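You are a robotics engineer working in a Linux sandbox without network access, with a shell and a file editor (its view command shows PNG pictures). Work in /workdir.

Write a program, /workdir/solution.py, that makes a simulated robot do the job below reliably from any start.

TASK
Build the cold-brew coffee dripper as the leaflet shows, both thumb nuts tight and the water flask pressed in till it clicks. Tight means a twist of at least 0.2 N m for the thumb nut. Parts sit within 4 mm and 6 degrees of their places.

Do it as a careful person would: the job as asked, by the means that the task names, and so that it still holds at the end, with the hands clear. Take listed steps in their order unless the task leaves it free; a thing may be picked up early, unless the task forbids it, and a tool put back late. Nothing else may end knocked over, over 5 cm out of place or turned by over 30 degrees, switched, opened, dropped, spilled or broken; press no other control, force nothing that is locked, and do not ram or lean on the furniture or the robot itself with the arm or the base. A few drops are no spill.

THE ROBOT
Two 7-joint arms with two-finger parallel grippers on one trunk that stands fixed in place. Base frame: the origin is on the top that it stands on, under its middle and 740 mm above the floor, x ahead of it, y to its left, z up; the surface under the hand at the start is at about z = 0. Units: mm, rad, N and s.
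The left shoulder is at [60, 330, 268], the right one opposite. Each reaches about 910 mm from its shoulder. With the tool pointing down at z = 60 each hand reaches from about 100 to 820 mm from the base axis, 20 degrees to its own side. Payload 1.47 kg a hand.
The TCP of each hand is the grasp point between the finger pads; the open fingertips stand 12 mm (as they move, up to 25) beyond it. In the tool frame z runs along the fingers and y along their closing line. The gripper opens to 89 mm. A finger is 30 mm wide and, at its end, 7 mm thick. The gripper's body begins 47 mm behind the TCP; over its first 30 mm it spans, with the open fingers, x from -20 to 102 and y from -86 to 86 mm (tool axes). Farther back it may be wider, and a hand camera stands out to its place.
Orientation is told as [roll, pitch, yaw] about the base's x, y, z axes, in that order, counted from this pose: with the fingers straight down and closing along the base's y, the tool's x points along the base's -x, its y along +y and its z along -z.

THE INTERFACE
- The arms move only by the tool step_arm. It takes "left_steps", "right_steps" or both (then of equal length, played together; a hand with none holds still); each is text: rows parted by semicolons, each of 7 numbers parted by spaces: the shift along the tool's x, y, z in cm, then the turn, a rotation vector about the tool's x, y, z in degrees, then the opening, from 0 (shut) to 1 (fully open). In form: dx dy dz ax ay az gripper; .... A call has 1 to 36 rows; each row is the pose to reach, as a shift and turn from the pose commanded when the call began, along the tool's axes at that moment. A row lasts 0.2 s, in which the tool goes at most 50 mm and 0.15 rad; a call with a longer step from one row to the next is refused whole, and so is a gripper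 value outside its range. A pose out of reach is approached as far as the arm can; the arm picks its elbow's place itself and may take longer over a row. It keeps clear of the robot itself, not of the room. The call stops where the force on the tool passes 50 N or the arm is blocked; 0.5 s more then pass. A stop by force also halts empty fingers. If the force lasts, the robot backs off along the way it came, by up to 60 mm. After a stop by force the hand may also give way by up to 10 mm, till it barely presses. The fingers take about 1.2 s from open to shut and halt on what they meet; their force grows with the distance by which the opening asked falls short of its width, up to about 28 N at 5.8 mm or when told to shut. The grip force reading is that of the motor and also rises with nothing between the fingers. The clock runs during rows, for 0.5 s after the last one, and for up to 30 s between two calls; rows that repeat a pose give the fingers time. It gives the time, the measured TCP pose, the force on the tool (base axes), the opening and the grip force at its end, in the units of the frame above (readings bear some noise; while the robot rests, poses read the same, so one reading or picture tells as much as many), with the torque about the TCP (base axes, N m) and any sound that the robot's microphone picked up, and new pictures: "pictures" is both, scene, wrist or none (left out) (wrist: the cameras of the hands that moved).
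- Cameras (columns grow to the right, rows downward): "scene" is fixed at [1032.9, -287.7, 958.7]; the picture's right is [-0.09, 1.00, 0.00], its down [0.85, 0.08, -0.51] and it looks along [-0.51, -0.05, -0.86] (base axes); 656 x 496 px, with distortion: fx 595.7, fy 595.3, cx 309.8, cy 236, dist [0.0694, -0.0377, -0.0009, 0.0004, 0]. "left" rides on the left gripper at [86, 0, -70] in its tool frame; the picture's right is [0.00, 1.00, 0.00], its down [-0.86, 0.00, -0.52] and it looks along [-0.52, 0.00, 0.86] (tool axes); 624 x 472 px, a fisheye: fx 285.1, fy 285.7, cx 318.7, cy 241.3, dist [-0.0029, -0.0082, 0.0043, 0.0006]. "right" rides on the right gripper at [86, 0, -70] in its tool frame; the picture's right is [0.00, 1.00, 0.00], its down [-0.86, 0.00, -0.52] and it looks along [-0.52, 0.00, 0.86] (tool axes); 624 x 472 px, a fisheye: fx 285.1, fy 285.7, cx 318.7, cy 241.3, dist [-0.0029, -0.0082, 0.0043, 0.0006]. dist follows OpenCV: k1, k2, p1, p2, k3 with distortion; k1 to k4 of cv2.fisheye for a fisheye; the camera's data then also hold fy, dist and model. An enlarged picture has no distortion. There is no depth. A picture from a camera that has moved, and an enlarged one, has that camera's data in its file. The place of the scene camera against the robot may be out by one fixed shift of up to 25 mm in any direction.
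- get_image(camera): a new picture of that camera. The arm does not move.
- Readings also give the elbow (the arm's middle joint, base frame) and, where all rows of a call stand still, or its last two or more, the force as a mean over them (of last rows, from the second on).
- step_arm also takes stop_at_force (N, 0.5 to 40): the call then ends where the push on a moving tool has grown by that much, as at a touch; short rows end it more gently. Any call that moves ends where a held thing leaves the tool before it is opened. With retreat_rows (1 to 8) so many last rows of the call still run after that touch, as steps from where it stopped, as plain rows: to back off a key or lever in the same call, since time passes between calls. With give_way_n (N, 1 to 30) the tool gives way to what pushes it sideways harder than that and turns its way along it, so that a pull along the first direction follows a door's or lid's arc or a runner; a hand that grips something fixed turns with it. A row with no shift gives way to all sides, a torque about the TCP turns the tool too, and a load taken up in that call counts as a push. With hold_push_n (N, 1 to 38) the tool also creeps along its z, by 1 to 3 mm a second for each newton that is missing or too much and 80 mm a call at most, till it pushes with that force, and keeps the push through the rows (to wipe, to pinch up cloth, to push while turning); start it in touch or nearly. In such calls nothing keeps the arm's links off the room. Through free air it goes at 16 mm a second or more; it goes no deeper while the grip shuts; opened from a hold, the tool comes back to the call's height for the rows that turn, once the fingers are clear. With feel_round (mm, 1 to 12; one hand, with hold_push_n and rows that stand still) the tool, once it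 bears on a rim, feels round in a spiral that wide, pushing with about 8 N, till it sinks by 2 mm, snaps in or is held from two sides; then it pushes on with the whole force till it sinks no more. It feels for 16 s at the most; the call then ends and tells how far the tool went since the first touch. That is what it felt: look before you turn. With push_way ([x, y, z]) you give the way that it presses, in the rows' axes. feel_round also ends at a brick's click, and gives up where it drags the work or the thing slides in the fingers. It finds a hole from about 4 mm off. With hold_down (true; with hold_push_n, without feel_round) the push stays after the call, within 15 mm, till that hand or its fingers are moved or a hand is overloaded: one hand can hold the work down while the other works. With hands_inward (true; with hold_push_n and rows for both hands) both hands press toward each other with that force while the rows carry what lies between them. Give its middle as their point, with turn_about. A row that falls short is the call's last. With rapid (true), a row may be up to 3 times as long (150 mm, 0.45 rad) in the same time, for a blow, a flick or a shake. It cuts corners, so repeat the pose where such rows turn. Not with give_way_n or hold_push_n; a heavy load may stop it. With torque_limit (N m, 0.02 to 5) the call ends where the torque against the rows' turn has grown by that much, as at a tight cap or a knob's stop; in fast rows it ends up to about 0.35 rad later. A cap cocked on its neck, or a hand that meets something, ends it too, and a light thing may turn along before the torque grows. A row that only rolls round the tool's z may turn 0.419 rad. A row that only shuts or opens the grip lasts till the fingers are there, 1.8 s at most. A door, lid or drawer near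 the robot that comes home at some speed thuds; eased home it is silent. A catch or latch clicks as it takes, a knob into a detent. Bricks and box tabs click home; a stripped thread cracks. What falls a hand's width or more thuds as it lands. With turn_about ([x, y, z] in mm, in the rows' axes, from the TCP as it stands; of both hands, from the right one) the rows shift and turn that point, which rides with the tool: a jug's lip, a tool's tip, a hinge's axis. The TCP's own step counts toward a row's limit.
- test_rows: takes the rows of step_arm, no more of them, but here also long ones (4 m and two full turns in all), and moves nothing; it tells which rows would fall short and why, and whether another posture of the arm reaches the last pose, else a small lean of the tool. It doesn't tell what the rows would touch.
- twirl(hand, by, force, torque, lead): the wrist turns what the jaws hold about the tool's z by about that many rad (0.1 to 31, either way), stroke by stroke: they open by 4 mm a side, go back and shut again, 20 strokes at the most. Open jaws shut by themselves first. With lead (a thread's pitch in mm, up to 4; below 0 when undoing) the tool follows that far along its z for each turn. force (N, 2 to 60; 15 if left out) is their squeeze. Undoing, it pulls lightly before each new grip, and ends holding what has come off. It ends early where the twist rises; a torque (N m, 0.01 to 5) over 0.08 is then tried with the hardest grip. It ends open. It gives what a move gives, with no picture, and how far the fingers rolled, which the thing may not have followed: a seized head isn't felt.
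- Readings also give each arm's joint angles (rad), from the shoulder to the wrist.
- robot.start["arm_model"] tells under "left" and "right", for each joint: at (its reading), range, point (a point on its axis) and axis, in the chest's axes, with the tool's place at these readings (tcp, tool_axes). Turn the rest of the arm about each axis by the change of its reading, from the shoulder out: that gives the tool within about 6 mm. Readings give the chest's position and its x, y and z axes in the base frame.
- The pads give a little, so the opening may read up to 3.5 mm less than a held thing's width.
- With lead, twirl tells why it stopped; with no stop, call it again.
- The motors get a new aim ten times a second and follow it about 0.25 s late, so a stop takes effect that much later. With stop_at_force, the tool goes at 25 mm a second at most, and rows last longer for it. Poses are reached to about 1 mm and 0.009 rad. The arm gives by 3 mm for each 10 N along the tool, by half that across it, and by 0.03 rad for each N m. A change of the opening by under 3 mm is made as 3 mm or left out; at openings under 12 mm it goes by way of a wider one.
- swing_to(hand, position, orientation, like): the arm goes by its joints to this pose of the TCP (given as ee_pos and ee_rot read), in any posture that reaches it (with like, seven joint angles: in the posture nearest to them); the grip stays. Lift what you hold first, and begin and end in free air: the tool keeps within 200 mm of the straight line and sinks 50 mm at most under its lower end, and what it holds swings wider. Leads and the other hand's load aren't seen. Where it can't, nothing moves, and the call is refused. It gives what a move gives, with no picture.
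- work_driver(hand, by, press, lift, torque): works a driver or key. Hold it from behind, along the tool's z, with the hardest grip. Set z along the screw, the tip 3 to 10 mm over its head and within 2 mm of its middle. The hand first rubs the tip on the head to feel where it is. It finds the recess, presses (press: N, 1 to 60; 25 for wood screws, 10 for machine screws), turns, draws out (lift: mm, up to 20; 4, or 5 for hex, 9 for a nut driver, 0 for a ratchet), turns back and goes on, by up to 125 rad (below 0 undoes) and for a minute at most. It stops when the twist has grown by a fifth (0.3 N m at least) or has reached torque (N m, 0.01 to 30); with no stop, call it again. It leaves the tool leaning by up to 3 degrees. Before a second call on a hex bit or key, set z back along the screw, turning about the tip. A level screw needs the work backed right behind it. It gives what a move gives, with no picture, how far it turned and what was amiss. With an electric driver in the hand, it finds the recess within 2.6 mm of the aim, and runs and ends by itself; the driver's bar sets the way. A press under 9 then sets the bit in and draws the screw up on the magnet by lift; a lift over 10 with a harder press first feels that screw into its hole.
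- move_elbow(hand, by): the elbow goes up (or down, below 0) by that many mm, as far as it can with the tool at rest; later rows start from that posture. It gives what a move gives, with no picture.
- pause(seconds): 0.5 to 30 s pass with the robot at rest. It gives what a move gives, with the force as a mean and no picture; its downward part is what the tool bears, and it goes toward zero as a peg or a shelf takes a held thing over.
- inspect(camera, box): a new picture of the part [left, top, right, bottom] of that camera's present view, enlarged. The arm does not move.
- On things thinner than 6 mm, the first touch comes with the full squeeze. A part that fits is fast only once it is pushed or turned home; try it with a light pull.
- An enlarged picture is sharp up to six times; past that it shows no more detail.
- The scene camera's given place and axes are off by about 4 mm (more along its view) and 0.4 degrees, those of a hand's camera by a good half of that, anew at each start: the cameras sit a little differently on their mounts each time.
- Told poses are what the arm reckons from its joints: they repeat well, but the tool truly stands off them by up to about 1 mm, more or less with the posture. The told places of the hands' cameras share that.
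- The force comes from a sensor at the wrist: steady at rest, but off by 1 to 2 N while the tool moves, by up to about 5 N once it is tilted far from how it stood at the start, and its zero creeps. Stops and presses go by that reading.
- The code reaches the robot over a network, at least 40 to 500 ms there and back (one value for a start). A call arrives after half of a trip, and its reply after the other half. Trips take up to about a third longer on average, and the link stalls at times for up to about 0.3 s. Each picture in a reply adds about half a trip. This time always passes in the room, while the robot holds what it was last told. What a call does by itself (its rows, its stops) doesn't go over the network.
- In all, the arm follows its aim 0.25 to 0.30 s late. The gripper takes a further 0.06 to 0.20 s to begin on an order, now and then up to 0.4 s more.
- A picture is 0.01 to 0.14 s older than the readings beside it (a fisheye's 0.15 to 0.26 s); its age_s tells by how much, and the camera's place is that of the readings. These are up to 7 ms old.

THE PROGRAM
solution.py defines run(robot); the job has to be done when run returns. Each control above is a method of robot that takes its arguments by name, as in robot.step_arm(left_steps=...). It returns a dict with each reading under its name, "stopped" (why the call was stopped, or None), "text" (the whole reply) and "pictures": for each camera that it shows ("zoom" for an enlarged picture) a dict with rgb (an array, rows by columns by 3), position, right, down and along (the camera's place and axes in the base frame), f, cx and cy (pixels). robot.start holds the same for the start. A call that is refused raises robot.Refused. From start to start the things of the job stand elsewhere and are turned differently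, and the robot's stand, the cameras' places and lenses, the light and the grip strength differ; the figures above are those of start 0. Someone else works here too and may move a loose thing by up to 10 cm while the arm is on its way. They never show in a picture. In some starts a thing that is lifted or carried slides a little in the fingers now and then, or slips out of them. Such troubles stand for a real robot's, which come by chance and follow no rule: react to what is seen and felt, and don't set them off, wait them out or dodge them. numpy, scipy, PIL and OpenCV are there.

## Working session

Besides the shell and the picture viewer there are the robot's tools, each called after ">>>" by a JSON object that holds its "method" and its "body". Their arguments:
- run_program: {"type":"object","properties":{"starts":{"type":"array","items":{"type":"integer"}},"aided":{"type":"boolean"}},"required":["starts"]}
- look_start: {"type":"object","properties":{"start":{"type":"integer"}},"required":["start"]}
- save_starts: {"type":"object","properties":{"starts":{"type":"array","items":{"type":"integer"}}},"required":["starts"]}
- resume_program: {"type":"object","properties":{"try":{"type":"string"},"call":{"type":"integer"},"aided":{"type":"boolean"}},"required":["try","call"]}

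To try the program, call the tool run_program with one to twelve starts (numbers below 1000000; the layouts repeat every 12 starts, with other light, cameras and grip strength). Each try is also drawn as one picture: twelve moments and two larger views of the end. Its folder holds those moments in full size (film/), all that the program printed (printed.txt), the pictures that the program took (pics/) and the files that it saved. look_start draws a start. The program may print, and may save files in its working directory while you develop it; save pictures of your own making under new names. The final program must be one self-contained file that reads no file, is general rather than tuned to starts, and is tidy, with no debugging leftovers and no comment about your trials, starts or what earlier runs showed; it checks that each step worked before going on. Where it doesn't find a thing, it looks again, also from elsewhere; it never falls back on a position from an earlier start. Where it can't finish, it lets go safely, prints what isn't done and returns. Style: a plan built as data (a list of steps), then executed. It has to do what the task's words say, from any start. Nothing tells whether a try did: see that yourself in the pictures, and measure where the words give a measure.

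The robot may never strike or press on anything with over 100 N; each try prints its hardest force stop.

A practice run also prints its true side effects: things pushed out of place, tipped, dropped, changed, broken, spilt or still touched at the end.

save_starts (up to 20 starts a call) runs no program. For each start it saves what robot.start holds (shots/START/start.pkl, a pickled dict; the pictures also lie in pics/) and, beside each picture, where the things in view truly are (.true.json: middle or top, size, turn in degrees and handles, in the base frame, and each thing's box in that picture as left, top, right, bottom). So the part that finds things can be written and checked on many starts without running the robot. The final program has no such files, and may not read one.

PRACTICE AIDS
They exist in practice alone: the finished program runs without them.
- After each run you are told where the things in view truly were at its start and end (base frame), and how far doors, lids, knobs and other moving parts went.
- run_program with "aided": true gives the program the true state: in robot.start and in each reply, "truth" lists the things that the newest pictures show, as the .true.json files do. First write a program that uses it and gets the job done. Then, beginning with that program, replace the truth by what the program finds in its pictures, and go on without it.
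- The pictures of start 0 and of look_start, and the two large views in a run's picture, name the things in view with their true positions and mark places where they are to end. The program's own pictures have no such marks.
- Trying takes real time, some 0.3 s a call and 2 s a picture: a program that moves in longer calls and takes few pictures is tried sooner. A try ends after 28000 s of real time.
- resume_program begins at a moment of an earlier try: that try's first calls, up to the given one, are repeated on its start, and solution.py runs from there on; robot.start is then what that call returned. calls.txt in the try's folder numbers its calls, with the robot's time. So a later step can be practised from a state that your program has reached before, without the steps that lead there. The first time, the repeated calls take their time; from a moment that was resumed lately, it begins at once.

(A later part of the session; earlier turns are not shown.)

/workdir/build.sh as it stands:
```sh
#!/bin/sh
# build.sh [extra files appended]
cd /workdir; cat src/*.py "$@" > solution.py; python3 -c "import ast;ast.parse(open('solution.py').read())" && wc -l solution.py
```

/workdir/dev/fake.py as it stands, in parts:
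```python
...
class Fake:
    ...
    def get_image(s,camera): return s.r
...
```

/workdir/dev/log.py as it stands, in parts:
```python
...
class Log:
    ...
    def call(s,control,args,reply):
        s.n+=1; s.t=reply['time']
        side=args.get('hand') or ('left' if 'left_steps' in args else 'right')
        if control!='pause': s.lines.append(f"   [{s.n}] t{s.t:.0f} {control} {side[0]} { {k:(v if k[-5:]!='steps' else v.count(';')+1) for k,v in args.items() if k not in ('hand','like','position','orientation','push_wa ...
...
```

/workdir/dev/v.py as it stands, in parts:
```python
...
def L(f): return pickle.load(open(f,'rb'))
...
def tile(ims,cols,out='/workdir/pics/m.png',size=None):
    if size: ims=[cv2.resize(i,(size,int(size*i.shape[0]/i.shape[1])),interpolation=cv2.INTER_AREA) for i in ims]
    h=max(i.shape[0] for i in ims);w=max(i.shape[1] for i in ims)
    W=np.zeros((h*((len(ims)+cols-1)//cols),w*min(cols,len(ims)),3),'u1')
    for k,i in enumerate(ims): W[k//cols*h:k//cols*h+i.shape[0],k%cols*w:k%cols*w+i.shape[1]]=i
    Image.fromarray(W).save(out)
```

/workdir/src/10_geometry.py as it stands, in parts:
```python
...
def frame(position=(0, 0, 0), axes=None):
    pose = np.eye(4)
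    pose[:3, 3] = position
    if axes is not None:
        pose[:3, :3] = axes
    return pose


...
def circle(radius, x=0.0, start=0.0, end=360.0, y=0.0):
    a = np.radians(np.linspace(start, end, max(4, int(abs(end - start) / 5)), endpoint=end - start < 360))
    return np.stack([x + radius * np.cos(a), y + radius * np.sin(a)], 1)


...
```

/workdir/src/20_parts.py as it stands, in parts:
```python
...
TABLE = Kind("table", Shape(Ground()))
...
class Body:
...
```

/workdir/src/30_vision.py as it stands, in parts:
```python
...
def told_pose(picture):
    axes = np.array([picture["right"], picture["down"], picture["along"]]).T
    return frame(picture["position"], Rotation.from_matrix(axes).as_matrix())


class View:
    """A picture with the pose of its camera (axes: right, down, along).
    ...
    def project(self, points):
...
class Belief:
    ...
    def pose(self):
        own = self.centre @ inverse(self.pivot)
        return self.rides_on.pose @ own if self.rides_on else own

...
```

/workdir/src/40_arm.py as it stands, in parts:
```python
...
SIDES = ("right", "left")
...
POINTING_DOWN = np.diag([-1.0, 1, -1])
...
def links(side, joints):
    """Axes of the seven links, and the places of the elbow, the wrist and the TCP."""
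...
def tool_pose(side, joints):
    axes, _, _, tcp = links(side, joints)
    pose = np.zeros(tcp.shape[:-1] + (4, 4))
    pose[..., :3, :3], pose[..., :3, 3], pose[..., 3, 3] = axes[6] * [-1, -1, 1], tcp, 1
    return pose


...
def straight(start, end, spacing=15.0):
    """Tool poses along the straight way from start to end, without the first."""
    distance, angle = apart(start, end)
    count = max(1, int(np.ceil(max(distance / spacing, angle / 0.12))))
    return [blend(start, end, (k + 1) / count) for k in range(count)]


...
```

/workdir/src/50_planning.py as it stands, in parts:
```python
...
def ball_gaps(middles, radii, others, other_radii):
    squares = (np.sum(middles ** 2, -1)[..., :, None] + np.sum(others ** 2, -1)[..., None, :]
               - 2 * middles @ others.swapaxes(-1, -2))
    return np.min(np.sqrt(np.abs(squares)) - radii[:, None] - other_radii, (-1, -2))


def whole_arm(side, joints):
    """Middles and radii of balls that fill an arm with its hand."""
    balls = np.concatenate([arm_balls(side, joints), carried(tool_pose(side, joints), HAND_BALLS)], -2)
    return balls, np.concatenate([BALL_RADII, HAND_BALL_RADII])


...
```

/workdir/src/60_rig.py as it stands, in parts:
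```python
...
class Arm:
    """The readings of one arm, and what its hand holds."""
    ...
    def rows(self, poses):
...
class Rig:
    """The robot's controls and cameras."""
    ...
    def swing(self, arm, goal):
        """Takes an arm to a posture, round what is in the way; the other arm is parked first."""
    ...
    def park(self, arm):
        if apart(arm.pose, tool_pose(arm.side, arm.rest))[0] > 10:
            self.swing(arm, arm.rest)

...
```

```bash
cd /workdir && ./lg 014 "" 200 | sed -n '1,400p' | grep -v "^   \[.*step_arm r {1}" | awk 'NR<=40 || NR>=150' | cut -c1-200
```

```text
  fit#0 cal | 0.92 [ 1.44  0.19 -0.33] [-0.  0. -0.]
===== first post
  fit#1 track | 0.94 [-0.74  0.16 -0.21] [ 0.  -1.6 -1.9]
   [15] t31 step_arm r {3, 'saf': 6} -> [435.8, -187.6, 75.5] F[0.2, 0.2, 0.0] g41.5  
  fit#2 track | 0.85 [0.39 0.42 0.29] [-0.   0.2  2.3]
   [17] t35 step_arm r {9, 'saf': 6} -> [448.4, -194.2, 43.8] F[0.2, 0.1, 0.2] g41.5  
   [19] t39 step_arm r {5, 'saf': 15} -> [448.5, -194.8, 93.4] F[0.2, 0.3, -0.6] g16.1  
  fit#3 held | 0.94 [-0.78 -0.32 -0.62] [-0.1 -0.3  0. ]
  fit#4 gauge | 0.93 [ 1.58 -0.05  0.37] [ 0.1  2.2 -0.1] | motion [ 0.15  0.18 -0.8 ] [ 0.2 -0.  -0.1] [0.95]
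miss [ -1.86  -0.08 -40.17] h 81.17 turn 2.22
   [24] t49 step_arm r {9, 'saf': 5} -> [313.1, -202.1, 168.9] F[-0.3, 0.0, -0.1] g16.1  
  fit#5 gauge | 0.92 [ 0.25 -0.18  0.63] [0.1 0.5 0. ] | motion [ 0.17 -0.04  0.23] [ 0.  0. -0.] [0.92]
miss [  0.6   -0.67 -10.19] h 41.19 turn 0.56
   [26] t51 step_arm r {3, 'saf': 5} -> [313.7, -202.0, 158.6] F[-0.1, 0.2, -0.3] g16.1  
  fit#6 gauge | 0.91 [-0.28  0.16  0.05] [-0.   0.1 -0.1] | motion [ 0.01  0.03 -0.01] [ 0.   0.  -0.1] [0.88]
miss [-0.4  -0.87 -1.66] h 30.66 turn 0.63
   [28] t54 step_arm r {1, 'saf': 5} -> [313.9, -203.1, 157.9] F[-0.1, 0.2, -0.3] g16.1  
   [29] t58 step_arm r {24, 'saf': 5} -> [313.2, -203.9, 127.6] F[-0.8, -0.7, 0.7] g16.1 row 20 TOUCH 
stop at -0.41 [-0.8 -0.7  0.7]
   [31] t63 step_arm r {7, 'saf': 8} -> [352.2, -164.2, 150.8] F[-0.1, 0.3, 0.2] g42.0  
  fit#7 gauge | 0.91 [-0.06 -0.77 -0.72] [-0.1 -1.2 -2. ] | motion [0.36 0.16 0.42] [-0.1  0.1 -0. ] [0.89]
DONE first post [ 0.25  1.18 -1.12] 0.91
===== second post
  fit#8 track | 0.95 [ 0.29 -0.51  0.17] [-0.  -1.5 -1.5]
   [36] t72 step_arm r {3, 'saf': 6} -> [483.0, -139.8, 75.9] F[0.3, 0.2, -0.2] g42.0  
  fit#9 track | 0.96 [ 0.52  0.26 -0.1 ] [ 0.  -0.   0.8]
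   [38] t75 step_arm r {9, 'saf': 6} -> [494.7, -148.1, 43.8] F[0.1, 0.1, 0.0] g42.0  
   [40] t80 step_arm r {5, 'saf': 15} -> [494.6, -150.0, 93.4] F[0.4, 0.3, -0.7] g16.1  
  fit#10 held | 0.94 [-0.45 -0.31  0.07] [-0.1 -0.2  0.1]
  fit#11 gauge | 0.95 [1.18 0.04 0.38] [0.2 2.3 0. ] | motion [-0.74  0.18  0.02] [ 0.  -0.   0.1] [0.92 0.73]
miss [ -1.88  -1.46 -39.93] h 80.93 turn 2.23
   [44] t89 step_arm r {9, 'saf': 5} -> [420.4, -308.2, 169.7] F[-0.1, 0.1, -0.2] g16.1  
  fit#12 gauge | 0.93 [ 0.52 -0.57  0.07] [0.1 1.  0.2] | motion [-0.29 -0.06  0.15] [ 0.  -0.1  0. ] [0.9  0.81]
miss [ -1.05  -0.27 -10.14] h 41.14 turn 0.95
   [46] t92 step_arm r {3, 'saf': 5} -> [420.8, -306.8, 158.7] F[-0.1, -0.3, -0.8] g16.1  
  fit#13 gauge | 0.90 [0.16 0.31 0.03] [ 0.1  0.2 -0.1] | motion [ 0.28  0.09 -0.13] [-0.  0.  0.] [0.9  0.88]
miss [-0.11 -1.28 -1.83] h 30.83 turn 0.53
   [48] t94 step_arm r {1, 'saf': 5} -> [420.9, -308.8, 157.2] F[-0.1, 0.0, -0.4] g16.1  
   [49] t99 step_arm r {24, 'saf': 5} -> [420.3, -308.8, 127.7] F[-0.6, -0.1, 0.5] g16.1 row 20 TOUCH 
stop at -0.03 [-0.6 -0.1  0.5]
stop at 2.48 [ 0.  -0.1  0.1]
   [167] t352 step_arm r {7, 'saf': 8} -> [353.2, -268.3, 324.0] F[0.1, -0.1, -0.3] g79.6  
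  fit#49 gauge | 0.90 [ 0.54  0.03 -0.02] [-0.   0.1 -0.1] | motion [ 0.23 -0.39  0.47] [ 0.1 -0.2  0. ] [0.96 0.71 0.13 0.   0.86 0.89 0.7 ]
DONE narrow shelf [-0.44 -0.44  2.43] 0.13
===== first nut
  fit#50 track | 0.95 [-0.96  1.03  2.73] [-1.2 -2.6  0. ]
   [172] t361 step_arm r {3, 'saf': 6} -> [711.0, -375.4, 78.5] F[-0.2, -0.1, -0.5] g52.4  
  fit#51 track | 0.94 [-0.17 -0.26 -0.08] [-0.  0.  0.]
   [174] t365 step_arm r {9, 'saf': 6} -> [710.8, -375.0, 44.5] F[0.2, 0.1, -0.3] g52.4  
   [176] t370 step_arm r {5, 'saf': 15} -> [708.3, -374.8, 94.7] F[0.3, 0.2, -1.0] g27.1  
  fit#52 held | 0.95 [-0.06 -0.08 -0.67] [-0.1  0.   0. ]
  fit#53 gauge | 0.94 [-0.05 -0.11 -0.32] [-0.   0.2  0. ] | motion [0.74 0.29 2.24] [-0.3  0.2  0.2] [0.   0.74 0.   0.   0.72 0.   0.   0.93]
miss [  0.85  -1.42 -31.95] h 47.95 turn 0.31
   [180] t377 step_arm r {7, 'saf': 5} -> [301.7, -216.4, 313.6] F[0.4, 0.1, -0.6] g27.1  
  fit#54 gauge | 0.94 [-0.3  -0.17 -0.05] [-0.   0.1 -0. ] | motion [0.37 0.43 0.39] [-0.1 -0.   0.1] [0.   0.7  0.   0.   0.64 0.   0.   0.91]
miss [ 0.34  0.6  -9.93] h 15.93 turn 0.31
   [182] t380 step_arm r {2, 'saf': 5} -> [302.1, -215.2, 303.2] F[0.1, 0.1, -0.8] g27.1  
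  fit#55 gauge | 0.94 [0.08 0.06 0.11] [-0.1  0.  -0. ] | motion [-0.67  0.06 -1.05] [-0.  -0.  -0.1] [0.   0.69 0.   0.   0.77 0.   0.   0.89]
miss [-1.87 -0.28 -2.68] h 6.68 turn 0.37
   [184] t382 step_arm r {1, 'saf': 5} -> [300.2, -215.4, 301.0] F[0.2, 0.0, -0.8] g27.1  
   [185] t385 step_arm r {11, 'saf': 5} -> [300.4, -215.4, 292.0] F[0.3, -0.1, 3.1] g27.1  
stop at -4.62 [ 0.3 -0.1  3.1]
   [186] t450 twirl r {'by': 31, 'force': 15, 'torque': 0.3, 'lead': 1.25} -> [300.1, -215.4, 289.9] F[0.3, -0.3, -0.3] g41.2  ['fingers rolled: 19.024', 'strokes: 7']
twirl [ 300.1 -215.4  289.9] 
   [187] t512 twirl r {'by': 31, 'force': 15, 'torque': 0.3, 'lead': 1.25} -> [299.2, -214.7, 287.7] F[0.2, 0.1, -0.5] g41.2  ['fingers rolled: 15.708', 'strokes: 6']
twirl [ 299.2 -214.7  287.7] 
   [188] t555 twirl r {'by': 31, 'force': 15, 'torque': 0.3, 'lead': 1.25} -> [298.7, -214.5, 286.6] F[0.2, 0.0, -0.4] g41.2 the twist at the wrist rose to the torque asked for ['fingers rolled: 3.176
twirl [ 298.7 -214.5  286.6] 
   [190] t559 step_arm r {6, 'saf': 8} -> [299.2, -214.5, 346.3] F[0.3, 0.1, -0.7] g53.2  
  fit#56 gauge | 0.93 [ 1.28 -1.7  -1.79] [-0.8  0.1 -0. ] | motion [1.23 0.45 0.21] [-0.   0.1  1.2] [0.   0.68 0.   0.   0.81 0.   0.   0.94]
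DONE first nut [  0.08  -0.08 -11.87] 0.21
===== second nut
  fit#57 track | 0.90 [-1.29  1.34  3.06] [-0.9 -1.1  0. ]
   [195] t568 step_arm r {3, 'saf': 6} -> [697.1, -248.8, 68.2] F[0.4, 0.0, -0.5] g43.2  
  fit#58 track | 0.91 [ 0.09  0.06 -0.14] [0.1 0.  0. ]
   [197] t572 step_arm r {9, 'saf': 6} -> [697.3, -249.2, 33.5] F[0.4, 0.1, -0.5] g43.2  
   [199] t576 step_arm r {5, 'saf': 15} -> [695.9, -247.6, 83.3] F[0.3, 0.0, -1.2] g26.8  
  fit#59 held | 0.94 [-0.09 -0.19 -1.05] [-0.3  0.  -0. ]
  fit#60 gauge | 0.95 [-0.19  0.08 -0.03] [-0.  -0.1 -0. ] | motion [-0.55 -0.2  -0.94] [ 0.2 -0.1  0.6] [0.   0.   0.74 0.   0.   0.66 0.   0.91 0.  ]
miss [ -0.47   0.49 -35.28] h 51.28 turn 0.21
   [203] t584 step_arm r {8, 'saf': 5} -> [410.9, -317.8, 310.8] F[0.3, 0.1, -0.9] g26.8  
  fit#61 gauge | 0.94 [-0.11 -0.    0.05] [ 0.  0. -0.] | motion [ 0.34  0.38 -0.33] [0.1 0.1 0.3] [0.   0.   0.79 0.   0.   0.   0.   0.91 0.  ]
miss [ 0.27  0.9  -9.96] h 15.96 turn 0.20
   [205] t587 step_arm r {3, 'saf': 5} -> [410.8, -316.3, 300.9] F[0.2, 0.0, -0.8] g26.8  
  fit#62 gauge | 0.94 [-0.07  0.03  0.31] [-0.   0.1 -0. ] | motion [-0.23 -0.27 -1.14] [ 0.2 -0.   0.1] [0.   0.   0.   0.   0.   0.   0.   0.91 0.  ]
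miss [-0.05 -0.93 -3.41] h 7.41 turn 0.18
   [207] t589 step_arm r {1, 'saf': 5} -> [411.2, -317.5, 297.8] F[0.3, 0.2, -0.9] g26.8  
   [208] t592 step_arm r {11, 'saf': 5} -> [411.5, -317.1, 291.7] F[0.1, 0.2, 0.2] g26.8 row 11 TOUCH 
stop at -2.09 [0.1 0.2 0.2]
   [209] t659 twirl r {'by': 31, 'force': 15, 'torque': 0.3, 'lead': 1.25} -> [413.2, -315.8, 288.5] F[0.6, 0.1, -0.6] g41.2  ['fingers rolled: 20.42', 'strokes: 7']
twirl [ 413.2 -315.8  288.5] 
   [210] t722 twirl r {'by': 31, 'force': 15, 'torque': 0.3, 'lead': 1.25} -> [411.7, -315.2, 285.4] F[0.3, -0.3, -0.8] g41.2  ['fingers rolled: 15.708', 'strokes: 6']
twirl [ 411.7 -315.2  285.4] 
   [211] t748 twirl r {'by': 31, 'force': 15, 'torque': 0.3, 'lead': 1.25} -> [410.3, -315.1, 285.0] F[0.4, -0.1, -0.8] g41.2 the twist at the wrist rose to the torque asked for ['fingers rolled: 1.86
twirl [ 410.3 -315.1  285. ] 
   [213] t752 step_arm r {6, 'saf': 8} -> [410.6, -314.0, 345.0] F[0.3, -0.2, -0.9] g53.2  
  fit#63 gauge | 0.48 [ 0.86  0.25 -0.1 ] [ 2.6 -2.  -0. ] | motion [-0.9  -2.19  1.6 ] [-0.   0.2 -0.2] [0.12 0.   0.46 0.   0.63 0.85 0.   0.34 0.  ]
DONE second nut [-0.05 -0.08 -8.86] 4.89
===== valve
  fit#64 track | 0.87 [0.28 2.52 1.72] [ 1.3 -0.9  0. ]
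   [219] t770 step_arm r {3, 'saf': 6} -> [178.4, -209.5, 106.5] F[0.3, -0.2, -0.8] g67.2  
  fit#65 track | 0.81 [-0.68 -0.65 -0.76] [-0.5  0.3 -0. ]
   [221] t775 step_arm r {10, 'saf': 6} -> [171.6, -216.1, 70.5] F[0.4, -0.3, -0.6] g67.2  
   [223] t780 step_arm r {5, 'saf': 15} -> [171.0, -217.0, 121.1] F[0.5, -0.1, -2.0] g40.8  
  fit#66 held | 0.83 [ 0.14 -0.25 -0.27] [-0.  0. -0.]
  fit#67 gauge | 0.86 [-0.02  0.   -0.75] [ 0.1  0.1 -0. ] | motion [ 0.57 -0.19 -0.6 ] [-0.2  0.1 -1.3] [0.7  0.27 0.   0.   0.36 0.9  0.34 0.95 0.87 0.85]
miss [ -0.79  -0.3  -37.09] h 80.09 turn 0.10
   [228] t792 step_arm r {8, 'saf': 5} -> [354.5, -271.2, 325.3] F[0.5, 0.0, -1.9] g40.8  
  fit#68 gauge | 0.85 [0.04 0.1  0.23] [-0.  -0.1  0. ] | motion [-0.09  0.18  0.55] [ 0.3 -0.4 -0.6] [0.68 0.93 0.   0.   0.84 0.78 0.71 0.96 0.89 0.72]
miss [ -0.33   0.16 -18.81] h 42.81 turn 0.12
   [230] t795 step_arm r {4, 'saf': 5} -> [354.3, -271.1, 306.9] F[0.5, -0.2, -2.0] g40.8  
  fit#69 gauge | 0.84 [0.03 0.21 0.03] [ 0.1  0.  -0. ] | motion [-0.42 -0.28  0.12] [-0.1 -0.2 -0.1] [0.   0.91 0.   0.   0.83 0.85 0.58 0.93 0.   0.  ]
miss [-0.21 -0.22 -2.41] h 24.41 turn 0.12
   [232] t798 step_arm r {1, 'saf': 5} -> [353.2, -271.3, 304.3] F[0.3, -0.2, -2.0] g40.8  
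   [233] t802 step_arm r {22, 'saf': 5} -> [354.0, -271.9, 282.5] F[0.2, 0.0, -0.2] g40.8 row 20 TOUCH 
stop at -0.09 [ 0.2  0.  -0.2]
   [235] t807 step_arm r {7, 'saf': 8} -> [354.4, -286.8, 340.3] F[0.3, -0.2, -0.8] g67.6  
  fit#70 gauge | 0.96 [0.54 0.87 1.18] [ 0.3 -0.2  0. ] | motion [-0.25  0.58 -0.83] [ 0.1  0.2 -0.2] [0.81 0.94 0.   0.   0.87 0.9  0.78 0.93 0.91 0.84]
DONE valve [-1.11  1.04  1.11] 0.19
===== flask
  fit#71 track | 0.53 [-0.23  1.77  1.06] [ 1.  -0.6 -0. ]
   [240] t817 step_arm r {3, 'saf': 6} -> [212.1, 122.2, 81.8] F[0.3, -0.3, -0.7] g84.5  
  fit#72 track | 0.53 [-0.08  1.23 -0.43] [ 0.6 -0.1  0. ]
   [242] t821 step_arm r {9, 'saf': 6} -> [202.3, 104.9, 52.7] F[0.4, -0.2, -0.7] g84.5  
   [244] t825 step_arm r {5, 'saf': 15} -> [202.1, 105.1, 103.2] F[0.3, -0.2, -1.3] g57.6  
  fit#73 held | 0.90 [ 0.67 -0.58 -0.47] [ 0.1 -0.4  0. ]
  fit#74 gauge | 0.87 [-0.05 -0.1  -0.01] [-0.   0.2 -0. ] | motion [0.37 0.59 0.28] [-0.1 -0.  -0. ] [0.   0.54 0.   0.   0.   0.   0.   0.93 0.9  0.85 0.88]
miss [  0.41  -0.44 -30.68] h 59.68 turn 0.26
   [249] t836 step_arm r {7, 'saf': 5} -> [365.3, -262.7, 362.5] F[0.2, -0.2, -1.4] g57.6  
  fit#75 gauge | 0.86 [-0.06  0.05  0.08] [-0.1 -0.1 -0. ] | motion [0.23 0.14 0.12] [-0.1  0.1  0. ] [0.   0.49 0.   0.   0.   0.   0.   0.95 0.88 0.87 0.86]
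miss [  0.24   0.14 -10.09] h 29.09 turn 0.26
   [251] t839 step_arm r {3, 'saf': 5} -> [365.7, -262.9, 353.3] F[0.3, 0.0, -1.4] g57.6  
  fit#76 gauge | 0.87 [ 0.1   0.14 -0.28] [ 0.2 -0.  -0. ] | motion [-0.19 -0.23  0.15] [-0.1  0.   0. ] [0.   0.49 0.   0.   0.   0.   0.   0.96 0.88 0.91 0.81]
miss [-0.43  0.35 -2.48] h 19.48 turn 0.14
   [253] t841 step_arm r {1, 'saf': 5} -> [365.5, -262.1, 350.0] F[0.3, -0.5, -1.3] g57.6  
   [254] t845 step_arm r {20, 'saf': 5} -> [365.3, -262.4, 335.2] F[0.3, 0.0, 0.3] g57.6 row 16 TOUCH 
stop at 1.70 [0.3 0.  0.3]
   [255] t850 step_arm r {19, 'saf': 40} -> [366.3, -261.6, 325.3] F[0.5, -0.6, 24.9] g57.6  ['heard: snap']
press [ 366.3 -261.6  325.3] [ 0.5 -0.6 24.9] 2
right_joint angles: [0.476, 0.279, -0.133, 1.58, -0.183, 2.307, -0.248]
right_elbow: [179.0, -275.9, 535.0]
right joints allow a turn about the tool's z of: [5.411, -2.967]
chest position: [-0.1, -0.0, 268.0]
chest axes: [[1.0, 0.0, 0.0003], [0.0, 1.0, -0.0002], [-0.0003, 0.0002, 1.0]]
heard: snap
   [257] t854 step_arm r {6, 'saf': 8} -> [409.3, -236.4, 346.1] F[0.2, -0.2, -0.7] g84.0  
Traceback (most recent call last):
  File "solution.py", line 1792, in run
    LOG.say('=====',step.name); b.install(step)
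                                ~~~~~~~~~^^^^^^
  File "solution.py", line 1717, in install
    self.release(arm, visit)
    ~~~~~~~~~~~~^^^^^^^^^^^^
  File "solution.py", line 1699, in release
    self.rig.glide(arm, arm.pose @ inverse(visit.pose) @ visit.backs[-1], 10, saf=8)
    ~~~~~~~~~~~~~~^^^^^^^^^^^^^^^^^^^^^^^^^^^^^^^^^^^^^^^^^^^^^^^^^^^^^^^^^^^^^^^^^^^^^^^^^^^^
  File "solution.py", line 1405, in glide
    raise Setback(f"the {arm.side} hand was held up ({reply['stopped']})")
<run_path>.Setback: the right hand was held up (None)
```

```bash
cd /workdir && ./lg 014 "" 220 | grep -v "^   \[.*step_arm r {1}" | awk 'NR>=42 && NR<=150' | grep -v "track\|saf': 6\|held |" | cut -c1-175
```

```text
  fit#14 gauge | 0.88 [ 0.   -0.48 -1.7 ] [ 0.3 -1.2 -2.2] | motion [ 0.63 -0.11  0.38] [-0.1  0.1 -0. ] [0.9  0.71]
DONE second post [ 0.5   1.07 -1.72] 1.04
===== carafe
   [62] t126 step_arm r {5, 'saf': 15} -> [201.4, -314.8, 95.9] F[-0.2, -0.1, -1.2] g57.6  
  fit#18 gauge | 0.75 [-1.64 -0.19  0.49] [0.4 1.4 0. ] | motion [-0.39 -0.36 -0.41] [ 0.1 -0.1 -0. ] [0.92 0.76 0.78]
miss [  -1.83   -2.04 -121.53] h 140.53 turn 1.55
   [68] t139 step_arm r {25, 'saf': 5} -> [357.8, -265.2, 105.8] F[-0.1, 0.0, -0.9] g57.6  
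  fit#19 gauge | 0.80 [0.3  0.47 0.67] [ 0.4 -2.3  0. ] | motion [ 0.22 -0.08  0.45] [-0.1  0.  -0. ] [0.94 0.88 0.91]
miss [  0.73   1.34 -10.58] h 19.58 turn 2.14
   [70] t142 step_arm r {3, 'saf': 5} -> [357.7, -265.5, 95.1] F[-0.1, 0.1, -0.9] g57.6  
  fit#20 gauge | 0.87 [-0.11 -0.16  0.26] [ 0.  -0.4 -0. ] | motion [-0.23 -0.11 -0.13] [-0. -0.  0.] [0.96 0.89 0.9 ]
miss [ 0.17  0.42 -1.89] h 8.89 turn 0.75
   [72] t144 step_arm r {1, 'saf': 5} -> [356.6, -265.2, 93.5] F[0.1, 0.1, -1.0] g57.6  
   [73] t146 step_arm r {14, 'saf': 5} -> [357.1, -264.9, 89.5] F[-0.5, 0.2, 0.3] g57.6 row 8 TOUCH 
stop at 3.03 [-0.5  0.2  0.3]
   [74] t164 step_arm r {2, 'hold_push_n': 10, 'feel_round': 3, 'push_way': [0.6548619957730966, 0.0136027380818797, 0.7556260530240819]} -> [355.5, -264.1, 87.5] F[-1.0, -0.4
felt 1.05 [-1.  -0.4  6.4]
   [75] t165 step_arm r {8, 'saf': 5} -> [355.3, -263.9, 87.4] F[-0.2, 0.2, -1.1] g57.1 row 4 TOUCH 
stop at 0.95 [-0.2  0.2 -1.1]
   [77] t169 step_arm r {6, 'saf': 8} -> [381.8, -235.6, 132.5] F[-0.2, 0.1, -0.3] g83.5  
  fit#21 gauge | 0.79 [ 0.28  1.16 -0.38] [ 1.8  1.  -0. ] | motion [0.28 0.13 0.07] [-0.  -0.   0.1] [0.96 0.87 0.81]
DONE carafe [ 1.68 -0.19  0.56] 1.76
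===== wide shelf
   [88] t192 step_arm r {5, 'saf': 15} -> [508.9, -396.4, 88.1] F[0.0, 0.4, -0.6] g73.6  
  fit#25 gauge | 0.96 [-0.19  0.25  0.14] [-0.1  0.2  0. ] | motion [-0.21  0.01 -0.33] [-0.1  0.1 -0. ] [0.89 0.73 0.41 0.44]
miss [ -0.37  -0.07 -33.4 ] h 170.40 turn 0.36
   [93] t202 step_arm r {7, 'saf': 5} -> [352.9, -268.6, 298.2] F[-0.1, 0.1, -0.8] g73.6  
  fit#26 gauge | 0.96 [ 0.01  0.1  -0.35] [-0.   0.1 -0. ] | motion [-0.16  0.57  0.22] [-0. -0. -0.] [0.9  0.71 0.45 0.64]
miss [  0.02   0.48 -33.31] h 136.31 turn 0.42
   [95] t206 step_arm r {7, 'saf': 5} -> [352.9, -268.5, 265.0] F[0.0, -0.1, -0.7] g73.6  
  fit#27 gauge | 0.96 [0.07 0.24 0.18] [ 0.  -0.  -0.1] | motion [-0.66 -0.29  0.55] [-0.  -0.2  0.1] [0.9  0.66 0.54 0.8 ]
miss [-0.09  0.16 -1.98] h 102.98 turn 0.38
   [97] t209 step_arm r {1, 'saf': 5} -> [352.8, -268.6, 262.9] F[0.1, 0.2, -0.9] g73.6  
   [98] t217 step_arm r {36, 'saf': 5} -> [352.8, -268.6, 161.1] F[0.0, 0.1, -0.7] g73.6  
   [99] t218 step_arm r {5, 'saf': 5} -> [353.2, -268.5, 160.4] F[0.1, 0.2, -0.2] g73.6 row 5 TOUCH 
stop at -1.82 [ 0.1  0.2 -0.2]
   [101] t223 step_arm r {6, 'saf': 8} -> [351.9, -268.6, 220.4] F[0.0, 0.1, -0.4] g88.3  
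  fit#28 gauge | 0.92 [ 0.17 -0.23  0.21] [-0.3  0.1  0.2] | motion [-0.01  0.14 -0.26] [ 0.  -0.1 -0. ] [0.91 0.84 0.7  0.89]
DONE wide shelf [-0.91 -0.09 -1.62] 0.17
===== grounds glass
   [111] t240 step_arm r {5, 'saf': 15} -> [223.6, -94.7, 121.9] F[-0.1, 0.1, -1.1] g54.8  
  fit#32 gauge | 0.90 [-0.2   0.06 -0.14] [ 0.1  0.1 -0. ] | motion [ 0.47 -0.67 -1.39] [0.2 0.2 0. ] [0.91 0.7  0.9  0.83 0.89]
miss [  0.92  -0.43 -34.11] h 71.11 turn 0.19
   [117] t250 step_arm r {7, 'saf': 5} -> [353.8, -269.1, 226.7] F[-0.3, -0.1, -1.2] g54.8  
  fit#33 gauge | 0.91 [ 0.07 -0.1   0.24] [ 0. -0.  0.] | motion [ 0.6   0.32 -0.16] [0.  0.2 0.1] [0.89 0.76 0.79 0.69 0.92]
miss [ -0.29   0.43 -11.16] h 38.16 turn 0.16
   [119] t253 step_arm r {3, 'saf': 5} -> [353.6, -268.3, 215.3] F[0.0, -0.1, -1.1] g54.8  
  fit#34 gauge | 0.92 [0.   0.02 0.09] [-0. -0.  0.] | motion [ 0.23 -0.22 -0.3 ] [-0.   0.1 -0.1] [0.86 0.72 0.   0.67 0.9 ]
miss [-0.11 -0.61 -1.83] h 26.83 turn 0.16
   [121] t256 step_arm r {1, 'saf': 5} -> [353.8, -269.1, 213.8] F[0.0, 0.0, -1.1] g54.8  
   [122] t261 step_arm r {23, 'saf': 5} -> [354.1, -269.1, 189.0] F[-0.4, -0.1, 0.1] g54.8 row 21 TOUCH 
stop at 0.43 [-0.4 -0.1  0.1]
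   [124] t265 step_arm r {7, 'saf': 8} -> [352.8, -269.5, 249.0] F[-0.3, 0.0, -0.4] g81.1  
  fit#35 gauge | 0.93 [-0.77 -0.84 -1.15] [-0.4  0.2  0. ] | motion [-0.15 -0.05  0.85] [-0.1 -0.1 -0.1] [0.85 0.83 0.86 0.93 0.88]
DONE grounds glass [ 0.11  1.1  -0.66] 0.33
===== sieve
   [134] t287 step_arm r {5, 'saf': 15} -> [376.0, 0.4, 113.3] F[0.0, 0.1, -0.7] g16.1  
  fit#39 gauge | 0.87 [-0.08 -0.3  -0.42] [-0. -0. -0.] | motion [-0.3  -0.19 -0.82] [ 0. -0. -0.] [0.9  0.78 0.   0.   0.91 0.92]
miss [ -0.34  -0.21 -40.71] h 80.71 turn 0.19
   [138] t295 step_arm r {9, 'saf': 5} -> [353.3, -268.8, 266.4] F[0.0, 0.1, -0.7] g16.1  
  fit#40 gauge | 0.91 [ 0.06 -0.23  0.36] [-0.  -0.1  0. ] | motion [0.2  0.09 0.68] [ 0.   0.1 -0. ] [0.7  0.77 0.   0.   0.89 0.93]
miss [-0.52 -0.43 -9.98] h 39.98 turn 0.23
   [140] t298 step_arm r {2, 'saf': 5} -> [353.3, -269.8, 256.2] F[0.1, 0.3, -0.6] g16.1  
  fit#41 gauge | 0.93 [ 0.09 -0.12  0.21] [-0.  -0.1  0. ] | motion [ 0.15 -0.03 -0.38] [-0.1  0.1 -0. ] [0.   0.65 0.   0.   0.89 0.94]
miss [-0.57  0.66 -2.09] h 30.09 turn 0.18
   [142] t300 step_arm r {1, 'saf': 5} -> [352.0, -268.7, 254.3] F[-0.1, 0.1, -0.6] g16.1  
   [143] t305 step_arm r {22, 'saf': 5} -> [352.8, -268.7, 226.2] F[-0.3, -0.1, 0.2] g16.1 row 21 TOUCH 
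stop at -0.11 [-0.3 -0.1  0.2]
   [145] t310 step_arm r {6, 'saf': 8} -> [352.1, -269.2, 286.0] F[0.0, 0.1, -0.3] g41.5  
  fit#42 gauge | 0.89 [-0.06 -0.9   0.51] [-0.8  0.8  0. ] | motion [ 0.04  0.42 -0.26] [ 0.1 -0.1  0.1] [0.68 0.74 0.   0.81 0.89 0.87]
DONE sieve [0.43 0.22 0.15] 0.91
===== narrow shelf
   [155] t329 step_arm r {5, 'saf': 15} -> [586.8, -474.4, 91.9] F[0.2, 0.2, -0.8] g54.0  
  fit#46 gauge | 0.96 [ 0.02  0.04 -0.41] [ 0. -0.  0.] | motion [-0.32 -0.22 -0.26] [-0. -0. -0.] [0.   0.86 0.44 0.   0.   0.   0.  ]
miss [ -0.55  -0.26 -31.2 ] h 70.20 turn 0.54
   [160] t338 step_arm r {7, 'saf': 5} -> [353.2, -268.0, 301.0] F[0.1, 0.0, -0.6] g54.0  
  fit#47 gauge | 0.96 [0.04 0.19 0.06] [ 0.1 -0.   0. ] | motion [-0.09  0.39  0.06] [-0. -0. -0.] [0.   0.86 0.44 0.   0.   0.   0.  ]
miss [  0.21   0.25 -10.59] h 39.59 turn 0.60
   [162] t341 step_arm r {3, 'saf': 5} -> [353.1, -268.1, 290.4] F[0.0, 0.1, -0.7] g54.0  
  fit#48 gauge | 0.96 [-0.09  0.05 -0.11] [ 0.1 -0.  -0. ] | motion [-0.06  0.11  0.1 ] [-0.  0. -0.] [0.   0.86 0.33 0.   0.   0.   0.  ]
miss [ 0.19  0.39 -1.78] h 28.78 turn 0.58
   [164] t343 step_arm r {1, 'saf': 5} -> [353.3, -268.4, 288.1] F[0.2, -0.1, -0.7] g54.0  
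   [165] t348 step_arm r {24, 'saf': 5} -> [354.1, -268.0, 264.1] F[0.0, -0.1, 0.1] g54.0 row 20 TOUCH 
stop at 2.48 [ 0.  -0.1  0.1]
```

```bash
cd /workdir/dev && python3 fv.py 014 3 25 26 27 46 47 48 && cat ../runs/014_start0/printed.txt | tail -5 | cut -c1-300; ls ../runs/014_start0 | head -20
```

```text
FAIL Setback('the right hand was held up (None)')
calls.txt
film
film.png
fits.pkl
log.txt
pics
printed.txt
solution.py
```

```bash
cd /workdir && grep -h "REFUSED\|NOWAY" runs/015_*/log.txt | cut -c1-420 | head -12; ./lg 015_start0 "" 200 | grep -v "step_arm" | cut -c1-200 | head -60
```

```text
REFUSED Refused: it found no way there; nothing moved [ 0.72  0.02  0.19  1.98 -0.23  1.18 -1.36] [ 1.12  0.27  0.23  1.64 -0.25  1.35 -0.94]
REFUSED Refused: it found no way there; nothing moved [ 0.94  0.1   0.41  1.64 -0.27  1.29 -0.93] [ 1.12  0.27  0.23  1.64 -0.25  1.35 -0.94]
REFUSED Refused: it found no way there; nothing moved [ 0.94  0.1   0.41  1.64 -0.27  1.29 -0.93] [ 1.12  0.27  0.23  1.64 -0.25  1.35 -0.94]
REFUSED Refused: it found no way there; nothing moved [ 0.94  0.1   0.41  1.64 -0.27  1.29 -0.93] [ 1.12  0.27  0.23  1.64 -0.25  1.35 -0.94]
REFUSED Refused: it found no way there; nothing moved [ 0.94  0.1   0.41  1.64 -0.27  1.29 -0.93] [ 1.12  0.27  0.23  1.64 -0.25  1.35 -0.94]
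REFUSED Refused: it found no way there; nothing moved [ 0.94  0.1   0.41  1.64 -0.27  1.29 -0.93] [ 1.12  0.27  0.23  1.64 -0.25  1.35 -0.94]
NOWAY ([ 0.94,  0.1 ,  0.41,  1.64, -0.27,  1.29, -0.93]) ([ 1.12,  0.27,  0.23,  1.64, -0.25,  1.35, -0.94])
NOWAY ([ 2.32, -0.78,  0.16,  2.83, -0.24,  1.47, -1.87]) ([ 2.63, -0.01, -1.43,  2.3 ,  0.51,  0.75,  1.64])
REFUSED Refused: it found no way there; nothing moved [ 1.08  0.05 -0.17  1.94 -0.21  1.19 -1.36] [ 1.14  0.31  0.22  1.59 -0.25  1.37 -0.94]
REFUSED Refused: it found no way there; nothing moved [ 1.11  0.13  0.24  1.59 -0.25  1.29 -0.94] [ 1.14  0.31  0.22  1.59 -0.25  1.37 -0.94]
REFUSED Refused: it found no way there; nothing moved [ 1.1  -0.05  0.26  1.59 -0.25  1.23 -0.94] [ 1.14  0.31  0.22  1.59 -0.25  1.37 -0.94]
REFUSED Refused: it found no way there; nothing moved [ 1.09 -0.23  0.27  1.59 -0.24  1.15 -0.95] [ 1.14  0.31  0.22  1.59 -0.25  1.37 -0.94]
sheets ('parts board', (0.85), ([ 388., -230.,    0.]), 135) ('leaflet', (0.8), ([ 364., -698.,    0.]), 141)
plinth 1.37 [[  -0.71   -0.7     0.    355.84]  [   0.7    -0.71    0.   -267.78]  [  -0.      0.      1.      7.27]  [   0.      0.      0.      1.  ]]
  fit#0 calibrate plinth | 0.92 p6 [1.  2.3 2.2] [ 0.   0.  -0.2]
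cal [-0.32 -1.9  -5.44 -0.   -0.    0.  ] [ 353.48 -268.74    9.46]
parts board 0.81 [ 395.76 -226.57   -1.77] 135.10
leaflet 0.44 [ 371.2  -692.92   -1.58] 140.58
gather wide shelf ((1.17), ([ 585., -475.,   23.])) ((1.03), ([ 358., -263.,   52.])) ((0.92), ([ 349., -523.,   55.])) ((0.8), ([ 405., -317.,   57.])) ((0.52), ([  75., -123.,    4.]))
  fit#1 examine wide shelf | 0.52 p3 [ 2.3 -0.1 -0.1] [ 0.   0.6 -0.4]
  fit#2 examine wide shelf | 0.52 p3 [ 1.6 -0.   0.7] [-0.1  0.9 -0.1]
gather narrow shelf ((1.58), ([ 587., -474.,   22.])) ((1.02), ([ 348., -548.,   44.])) ((0.89), ([ 402., -321.,   49.])) ((0.66), ([  76., -123.,    5.])) ((0.24), ([ 269., -242.,   37.]))
  fit#3 examine narrow shelf | 0.91 p3 [0.1 0.6 0.5] [-1.  -0.5  0.3]
  fit#4 examine narrow shelf | 0.91 p3 [-0. -0. -0.] [-0.1 -0.   0. ]
gather post ((1.68), ([ 484., -139.,   25.]))
  fit#5 examine post | 0.95 p3 [ 0.2 -1.1  0.4] [0.1 0.1 2.2]
  fit#6 examine post | 0.95 p3 [ 0.1 -0.   0. ] [0.  0.  0.1]
gather post ((1.59), ([ 438., -184.,   26.]))
  fit#7 examine post | 0.93 p3 [ 0.5 -0.7 -0.7] [ -0.3  -0.2 -10.2]
  fit#8 examine post | 0.93 p3 [ 0.1 -0.  -0. ] [ 0.  -0.   0.1]
gather flask ((1.3), ([201.,  70.,  38.]))
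  fit#9 examine flask | 0.84 p3 [-0.7 -0.8 -0.5] [-0.3 -1.2  0. ]
  fit#10 examine flask | 0.84 p3 [ 0.  -0.1  0. ] [ 0.1 -0.   0. ]
gather lid ((1.67), ([  77., -113.,   24.])) ((0.92), ([ 305., -215.,   63.])) ((0.64), ([ 406., -310.,   55.]))
  fit#11 examine lid | 0.90 p3 [0.4 0.6 0.5] [0.8 0.3 0. ]
  fit#12 examine lid | 0.90 p3 [ 0.  0. -0.] [-0. -0. -0.]
gather grounds glass ((0.75), ([224., -96.,  46.]))
gather carafe ((1.43), ([ 195., -310.,   43.]))
  fit#13 examine carafe | 0.69 p3 [0.2 1.  0.6] [ 1.1 -0.7 -0. ]
  fit#14 examine carafe | 0.68 p3 [-0.2  0.3  0.2] [-0.1 -0.7 -0. ]
gather valve ((1.71), ([ 170., -218.,   32.]))
  fit#15 examine valve | 0.90 p3 [-0.9 -0.   1.6] [-1.1  0.7  0. ]
  fit#16 examine valve | 0.90 p3 [ 0.1  0.  -0. ] [ 0.  -0.2  0. ]
gather thumb nut ((1.82), ([ 696., -250.,    6.]))
  fit#17 examine thumb nut | 0.91 p3 [0.4 0.6 0.3] [-0.7 -3.4 -0. ]
  fit#18 examine thumb nut | 0.91 p3 [-0. -0.  0.] [-0.  0. -0.]
gather thumb nut ((1.67), ([ 709., -376.,   17.]))
  fit#19 examine thumb nut | 0.91 p3 [-0.   0.1  0.8] [ 0.7 -1.8 -0. ]
  fit#20 examine thumb nut | 0.91 p3 [ 0. -0. -0.] [-0. -0. -0.]
gather sieve ((1.4), ([377.,  -1.,  30.]))
  fit#21 examine sieve | 0.89 p3 [0.1 0.8 0.2] [-0.3  0.9  0. ]
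  fit#22 examine sieve | 0.89 p3 [ 0. -0.  0.] [-0.1  0.1 -0. ]
REFUSED Refused: it found no way there; nothing moved [ 0.72  0.02  0.19  1.98 -0.23  1.18 -1.36] [ 1.12  0.27  0.23  1.64 -0.25  1.35 -0.94]
REFUSED Refused: it found no way there; nothing moved [ 0.94  0.1   0.41  1.64 -0.27  1.29 -0.93] [ 1.12  0.27  0.23  1.64 -0.25  1.35 -0.94]
REFUSED Refused: it found no way there; nothing moved [ 0.94  0.1   0.41  1.64 -0.27  1.29 -0.93] [ 1.12  0.27  0.23  1.64 -0.25  1.35 -0.94]
REFUSED Refused: it found no way there; nothing moved [ 0.94  0.1   0.41  1.64 -0.27  1.29 -0.93] [ 1.12  0.27  0.23  1.64 -0.25  1.35 -0.94]
REFUSED Refused: it found no way there; nothing moved [ 0.94  0.1   0.41  1.64 -0.27  1.29 -0.93] [ 1.12  0.27  0.23  1.64 -0.25  1.35 -0.94]
REFUSED Refused: it found no way there; nothing moved [ 0.94  0.1   0.41  1.64 -0.27  1.29 -0.93] [ 1.12  0.27  0.23  1.64 -0.25  1.35 -0.94]
NOWAY ([ 0.94,  0.1 ,  0.41,  1.64, -0.27,  1.29, -0.93]) ([ 1.12,  0.27,  0.23,  1.64, -0.25,  1.35, -0.94])
  fit#23 calibrate plinth | 0.92 p2 [0.8 0.  0.8] [-0.1 -0.1 -0.3]
cal [ 0.18  0.64 -1.37 -0.    0.01 -0.  ] [ 352.94 -268.21   10.28]
gather grounds glass ((0.71), ([224., -99.,  48.]))
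Traceback (most recent call last):   File "solution.py", line 2042, in run     try: s.survey([WIDE_SHELF,NARROW_SHELF,POST,POST,FLASK,LID,GLASS,CARAFE,VALVE,NUT,NUT,SIEVE])          ~~~~~~~~^^^^^^^^^^
BODY table [   0.    0. -500.] 0.00
BODY parts board [ 395.8 -226.6    5.5] 0.00
BODY leaflet [ 371.4 -692.   131.9] 0.19
BODY plinth [ 352.9 -268.2   30.3] 0.10
BODY rails and holders [ 421.6 -217.    25. ] 0.00
BODY wide shelf [ 586.9 -473.6   23.2] 0.16
BODY narrow shelf [ 586.9 -473.8   22.9] 0.15
BODY post [ 484.5 -137.7   25.3] 90.01
BODY post [ 438.5 -183.7   25.5] 90.01
```

```bash
cd /workdir/dev && cat > t14.py <<'E'
from v import *
st=L('/workdir/shots/0/start.pkl'); arms={k:Arm(k,st) for k in SIDES}
for q in ([1.12,0.27,0.23,1.64,-0.25,1.35,-0.94],[0.94,0.1,0.41,1.64,-0.27,1.29,-0.93],[1.11,0.13,0.24,1.59,-0.25,1.29,-0.94]):
    q=np.array(q); print(links('right',q)[1:], ball_gaps(*whole_arm('right',q),*whole_arm('left',arms['left'].rest)))
for k in SIDES: print(k,arms[k].rest,links(k,arms[k].rest)[1:])
E
python3 t14.py; grep -n "swing_to" ../runs/015_start0/calls.txt | sed -n '1,30p' | cut -c1-210
```

```text
(array([ 104.741, -210.097,  536.75 ]), array([181.643, 130.375, 498.31 ]), array([232.349, 170.21 , 248.154])) 111.47812806293709
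(array([  88.608, -255.347,  554.729]), array([166.832,  86.307, 576.318]), array([237.616, 179.197, 345.891])) 107.33039680614192
(array([  88.196, -245.139,  551.917]), array([166.352,  96.145, 578.921]), array([235.849, 192.758, 349.636])) 104.16477162845499
right [-1.337 -0.63   0.012  2.101  0.007  1.671  0.245] (array([  30.407, -203.225,  535.689]), array([ 111.597, -526.262,  646.9  ]), array([ 130., -600.,  400.]))
left [-0.754 -0.663 -0.019  2.12  -0.012  1.684 -2.341] (array([-41.928, 235.587, 531.253]), array([195.448, 467.085, 646.9  ]), array([250., 520., 400.]))
2:2 5.5 s swing_to
3:3 8.8 s swing_to
6:6 13.8 s swing_to
9:9 17.5 s swing_to
12:12 21.4 s swing_to
15:15 30.5 s swing_to
18:18 33.7 s swing_to
21:21 40.0 s swing_to
24:24 43.8 s swing_to
27:27 47.1 s swing_to
30:30 51.8 s swing_to
33:33 55.5 s swing_to
36:36 58.1 s swing_to
39:39 65.9 s swing_to
42:42 70.7 s swing_to
45:45 74.3 s swing_to
48:48 77.0 s swing_to
51:51 79.6 s swing_to
54:54 84.3 s swing_to
57:57 88.1 s swing_to
60:60 91.0 s swing_to
63:63 99.1 s swing_to
66:66 111.6 s swing_to
67:67 114.9 s swing_to
70:70 120.7 s swing_to
73:73 132.8 s swing_to
76:76 138.7 s swing_to
79:79 149.9 s swing_to
82:82 155.6 s swing_to
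85:85 165.2 s swing_to
```

```bash
cd /workdir && cat > dev/x1.py <<'E'
def run(robot):
    rig=Rig(robot,[Body(TABLE,frame())]); r,l=rig.arms['right'],rig.arms['left']
    def go(arm,q):
        q=np.array(q); pose=tool_pose(arm.side,q); angles = Rotation.from_matrix(pose[:3, :3] @ POINTING_DOWN).as_euler("xyz")
        try: rig.call("swing_to", hand=arm.side, position=pose[:3, 3].tolist(),orientation=angles.tolist(), like=q.tolist()); return 'ok'
        except robot.Refused as e: return str(e)
    rig.park(l)
    A=[0.94,0.1,0.41,1.64,-0.27,1.29,-0.93]; B=np.array([1.12,0.27,0.23,1.64,-0.25,1.35,-0.94])
    rig.swing(r,np.array(A))
    def test():
        print(robot.test_rows(**r.rows(straight(r.pose,tool_pose('right',B))))['text'][:500])
    test(); print(go(r,B))
    for q1 in (-1.4,0,-2.0):
        go(r,A)
        q=l.rest.copy(); q[0]=q1; print(q1,go(l,q),l.pose[:3,3]); test(); print(go(r,B))
        robot.get_image(camera='scene')
E
./build.sh dev/log.py dev/x1.py
```

```text
2080 solution.py
```

>>> {"method": "run_program", "body": {"starts": [0]}}

```text
start 0: the program ran to its end; ended at 19 s after 19 calls; force stops 0; side effects: none; picture: runs/016_start0/film.png
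truly, at the start (base frame, mm): stepped post middle [438.0, -184.0, 27.0], turned 51.0 degrees; stepped post middle [484.0, -138.0, 27.0], turned 51.0 degrees; small carafe middle [196.0, -309.0, 44.0], turned 161.0 degrees; wide shelf middle [509.0, -396.0, 24.0], turned -135.0 degrees; grounds glass middle [225.0, -95.0, 46.0], turned 175.0 degrees; drip sieve middle [378.0, 0.0, 31.0], turned -56.0 degrees; narrow shelf middle [587.0, -474.0, 24.0], turned -135.0 degrees; drip valve middle [170.0, -218.0, 34.0], turned -98.0 degrees; flask lid middle [77.0, -112.0, 26.0], turned 15.0 degrees; thumb nut middle [709.0, -375.0, 19.0], turned -100.0 degrees; thumb nut middle [697.0, -249.0, 8.0], turned 62.0 degrees; water flask middle [200.0, 70.0, 40.0], turned -165.0 degrees; dripper leaflet middle [377.0, -683.0, 133.0], turned 137.0 degrees; dripper plinth middle [354.0, -269.0, 30.0], turned 135.0 degrees; dripper parts board middle [396.0, -226.0, 20.0], turned 135.0 degrees
truly, at the end (base frame, mm): stepped post middle [438.0, -184.0, 27.0], turned 51.0 degrees; stepped post middle [484.0, -138.0, 27.0], turned 51.0 degrees; small carafe middle [196.0, -309.0, 44.0], turned 161.0 degrees; wide shelf middle [509.0, -396.0, 24.0], turned -135.0 degrees; grounds glass middle [225.0, -95.0, 46.0], turned 175.0 degrees; drip sieve middle [378.0, 0.0, 31.0], turned -56.0 degrees; narrow shelf middle [587.0, -474.0, 24.0], turned -135.0 degrees; drip valve middle [170.0, -218.0, 34.0], turned -98.0 degrees; flask lid middle [77.0, -112.0, 26.0], turned 15.0 degrees; thumb nut middle [709.0, -375.0, 19.0], turned -100.0 degrees; thumb nut middle [697.0, -249.0, 8.0], turned 62.0 degrees; water flask middle [200.0, 70.0, 40.0], turned -165.0 degrees
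right hand would fall short: row 6, 7 (row 6: the arm would meet the other arm; short by 15.0 mm and 0.035 rad; no clear posture reaches the last pose from here; it does with the tool turned by [-0.175, 0.175, -0.052] rad about the base axes)
it found no way there; nothing moved
-1.4 it found no way there; nothing moved [251.4 519.9 399.7]
right hand would fall short: row 6, 7 (row 6: the arm would meet the other arm; short by 16.0 mm and 0.035 rad; no clear posture reaches the last pose from here; it does with the tool turned by [-0.175, 0.175, -0.052] rad about the base axes)
it found no way there; nothing moved
0 ok [328.3 339.3 400.6]
every row is in reach
ok
-2.0 it found no way there; nothing moved [328.3 339.3 400.5]
every row is in reach
ok
```

```bash
cd /workdir && ls runs/016_start0/pics; cd dev; cat > t14.py <<'E'
from v import *
ims=[]
for s in (3,5,7,9):
    st=L(f'/workdir/shots/{s}/start.pkl'); p=st['pictures']['scene']; v=View(p,told_pose(p)); im=np.clip(v.rgb*1.3,0,255).astype('u1')
    for side in SIDES:
        q=np.array(st[side+'_joint angles']); b,r=whole_arm(side,q)
        for m,rad in zip(b,r):
            u=v.project(m); cv2.circle(im,tuple(int(a) for a in u),int(rad*v.focal[0]/np.linalg.norm(m-v.eye)),(255,0,0),1)
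    ims.append(im)
tile(ims,2)
E
python3 t14.py
```

```text
000_left.json
000_left.png
000_right.json
000_right.png
000_scene.json
000_scene.png
010_scene.json
010_scene.png
015_scene.json
015_scene.png
020_scene.json
020_scene.png
```

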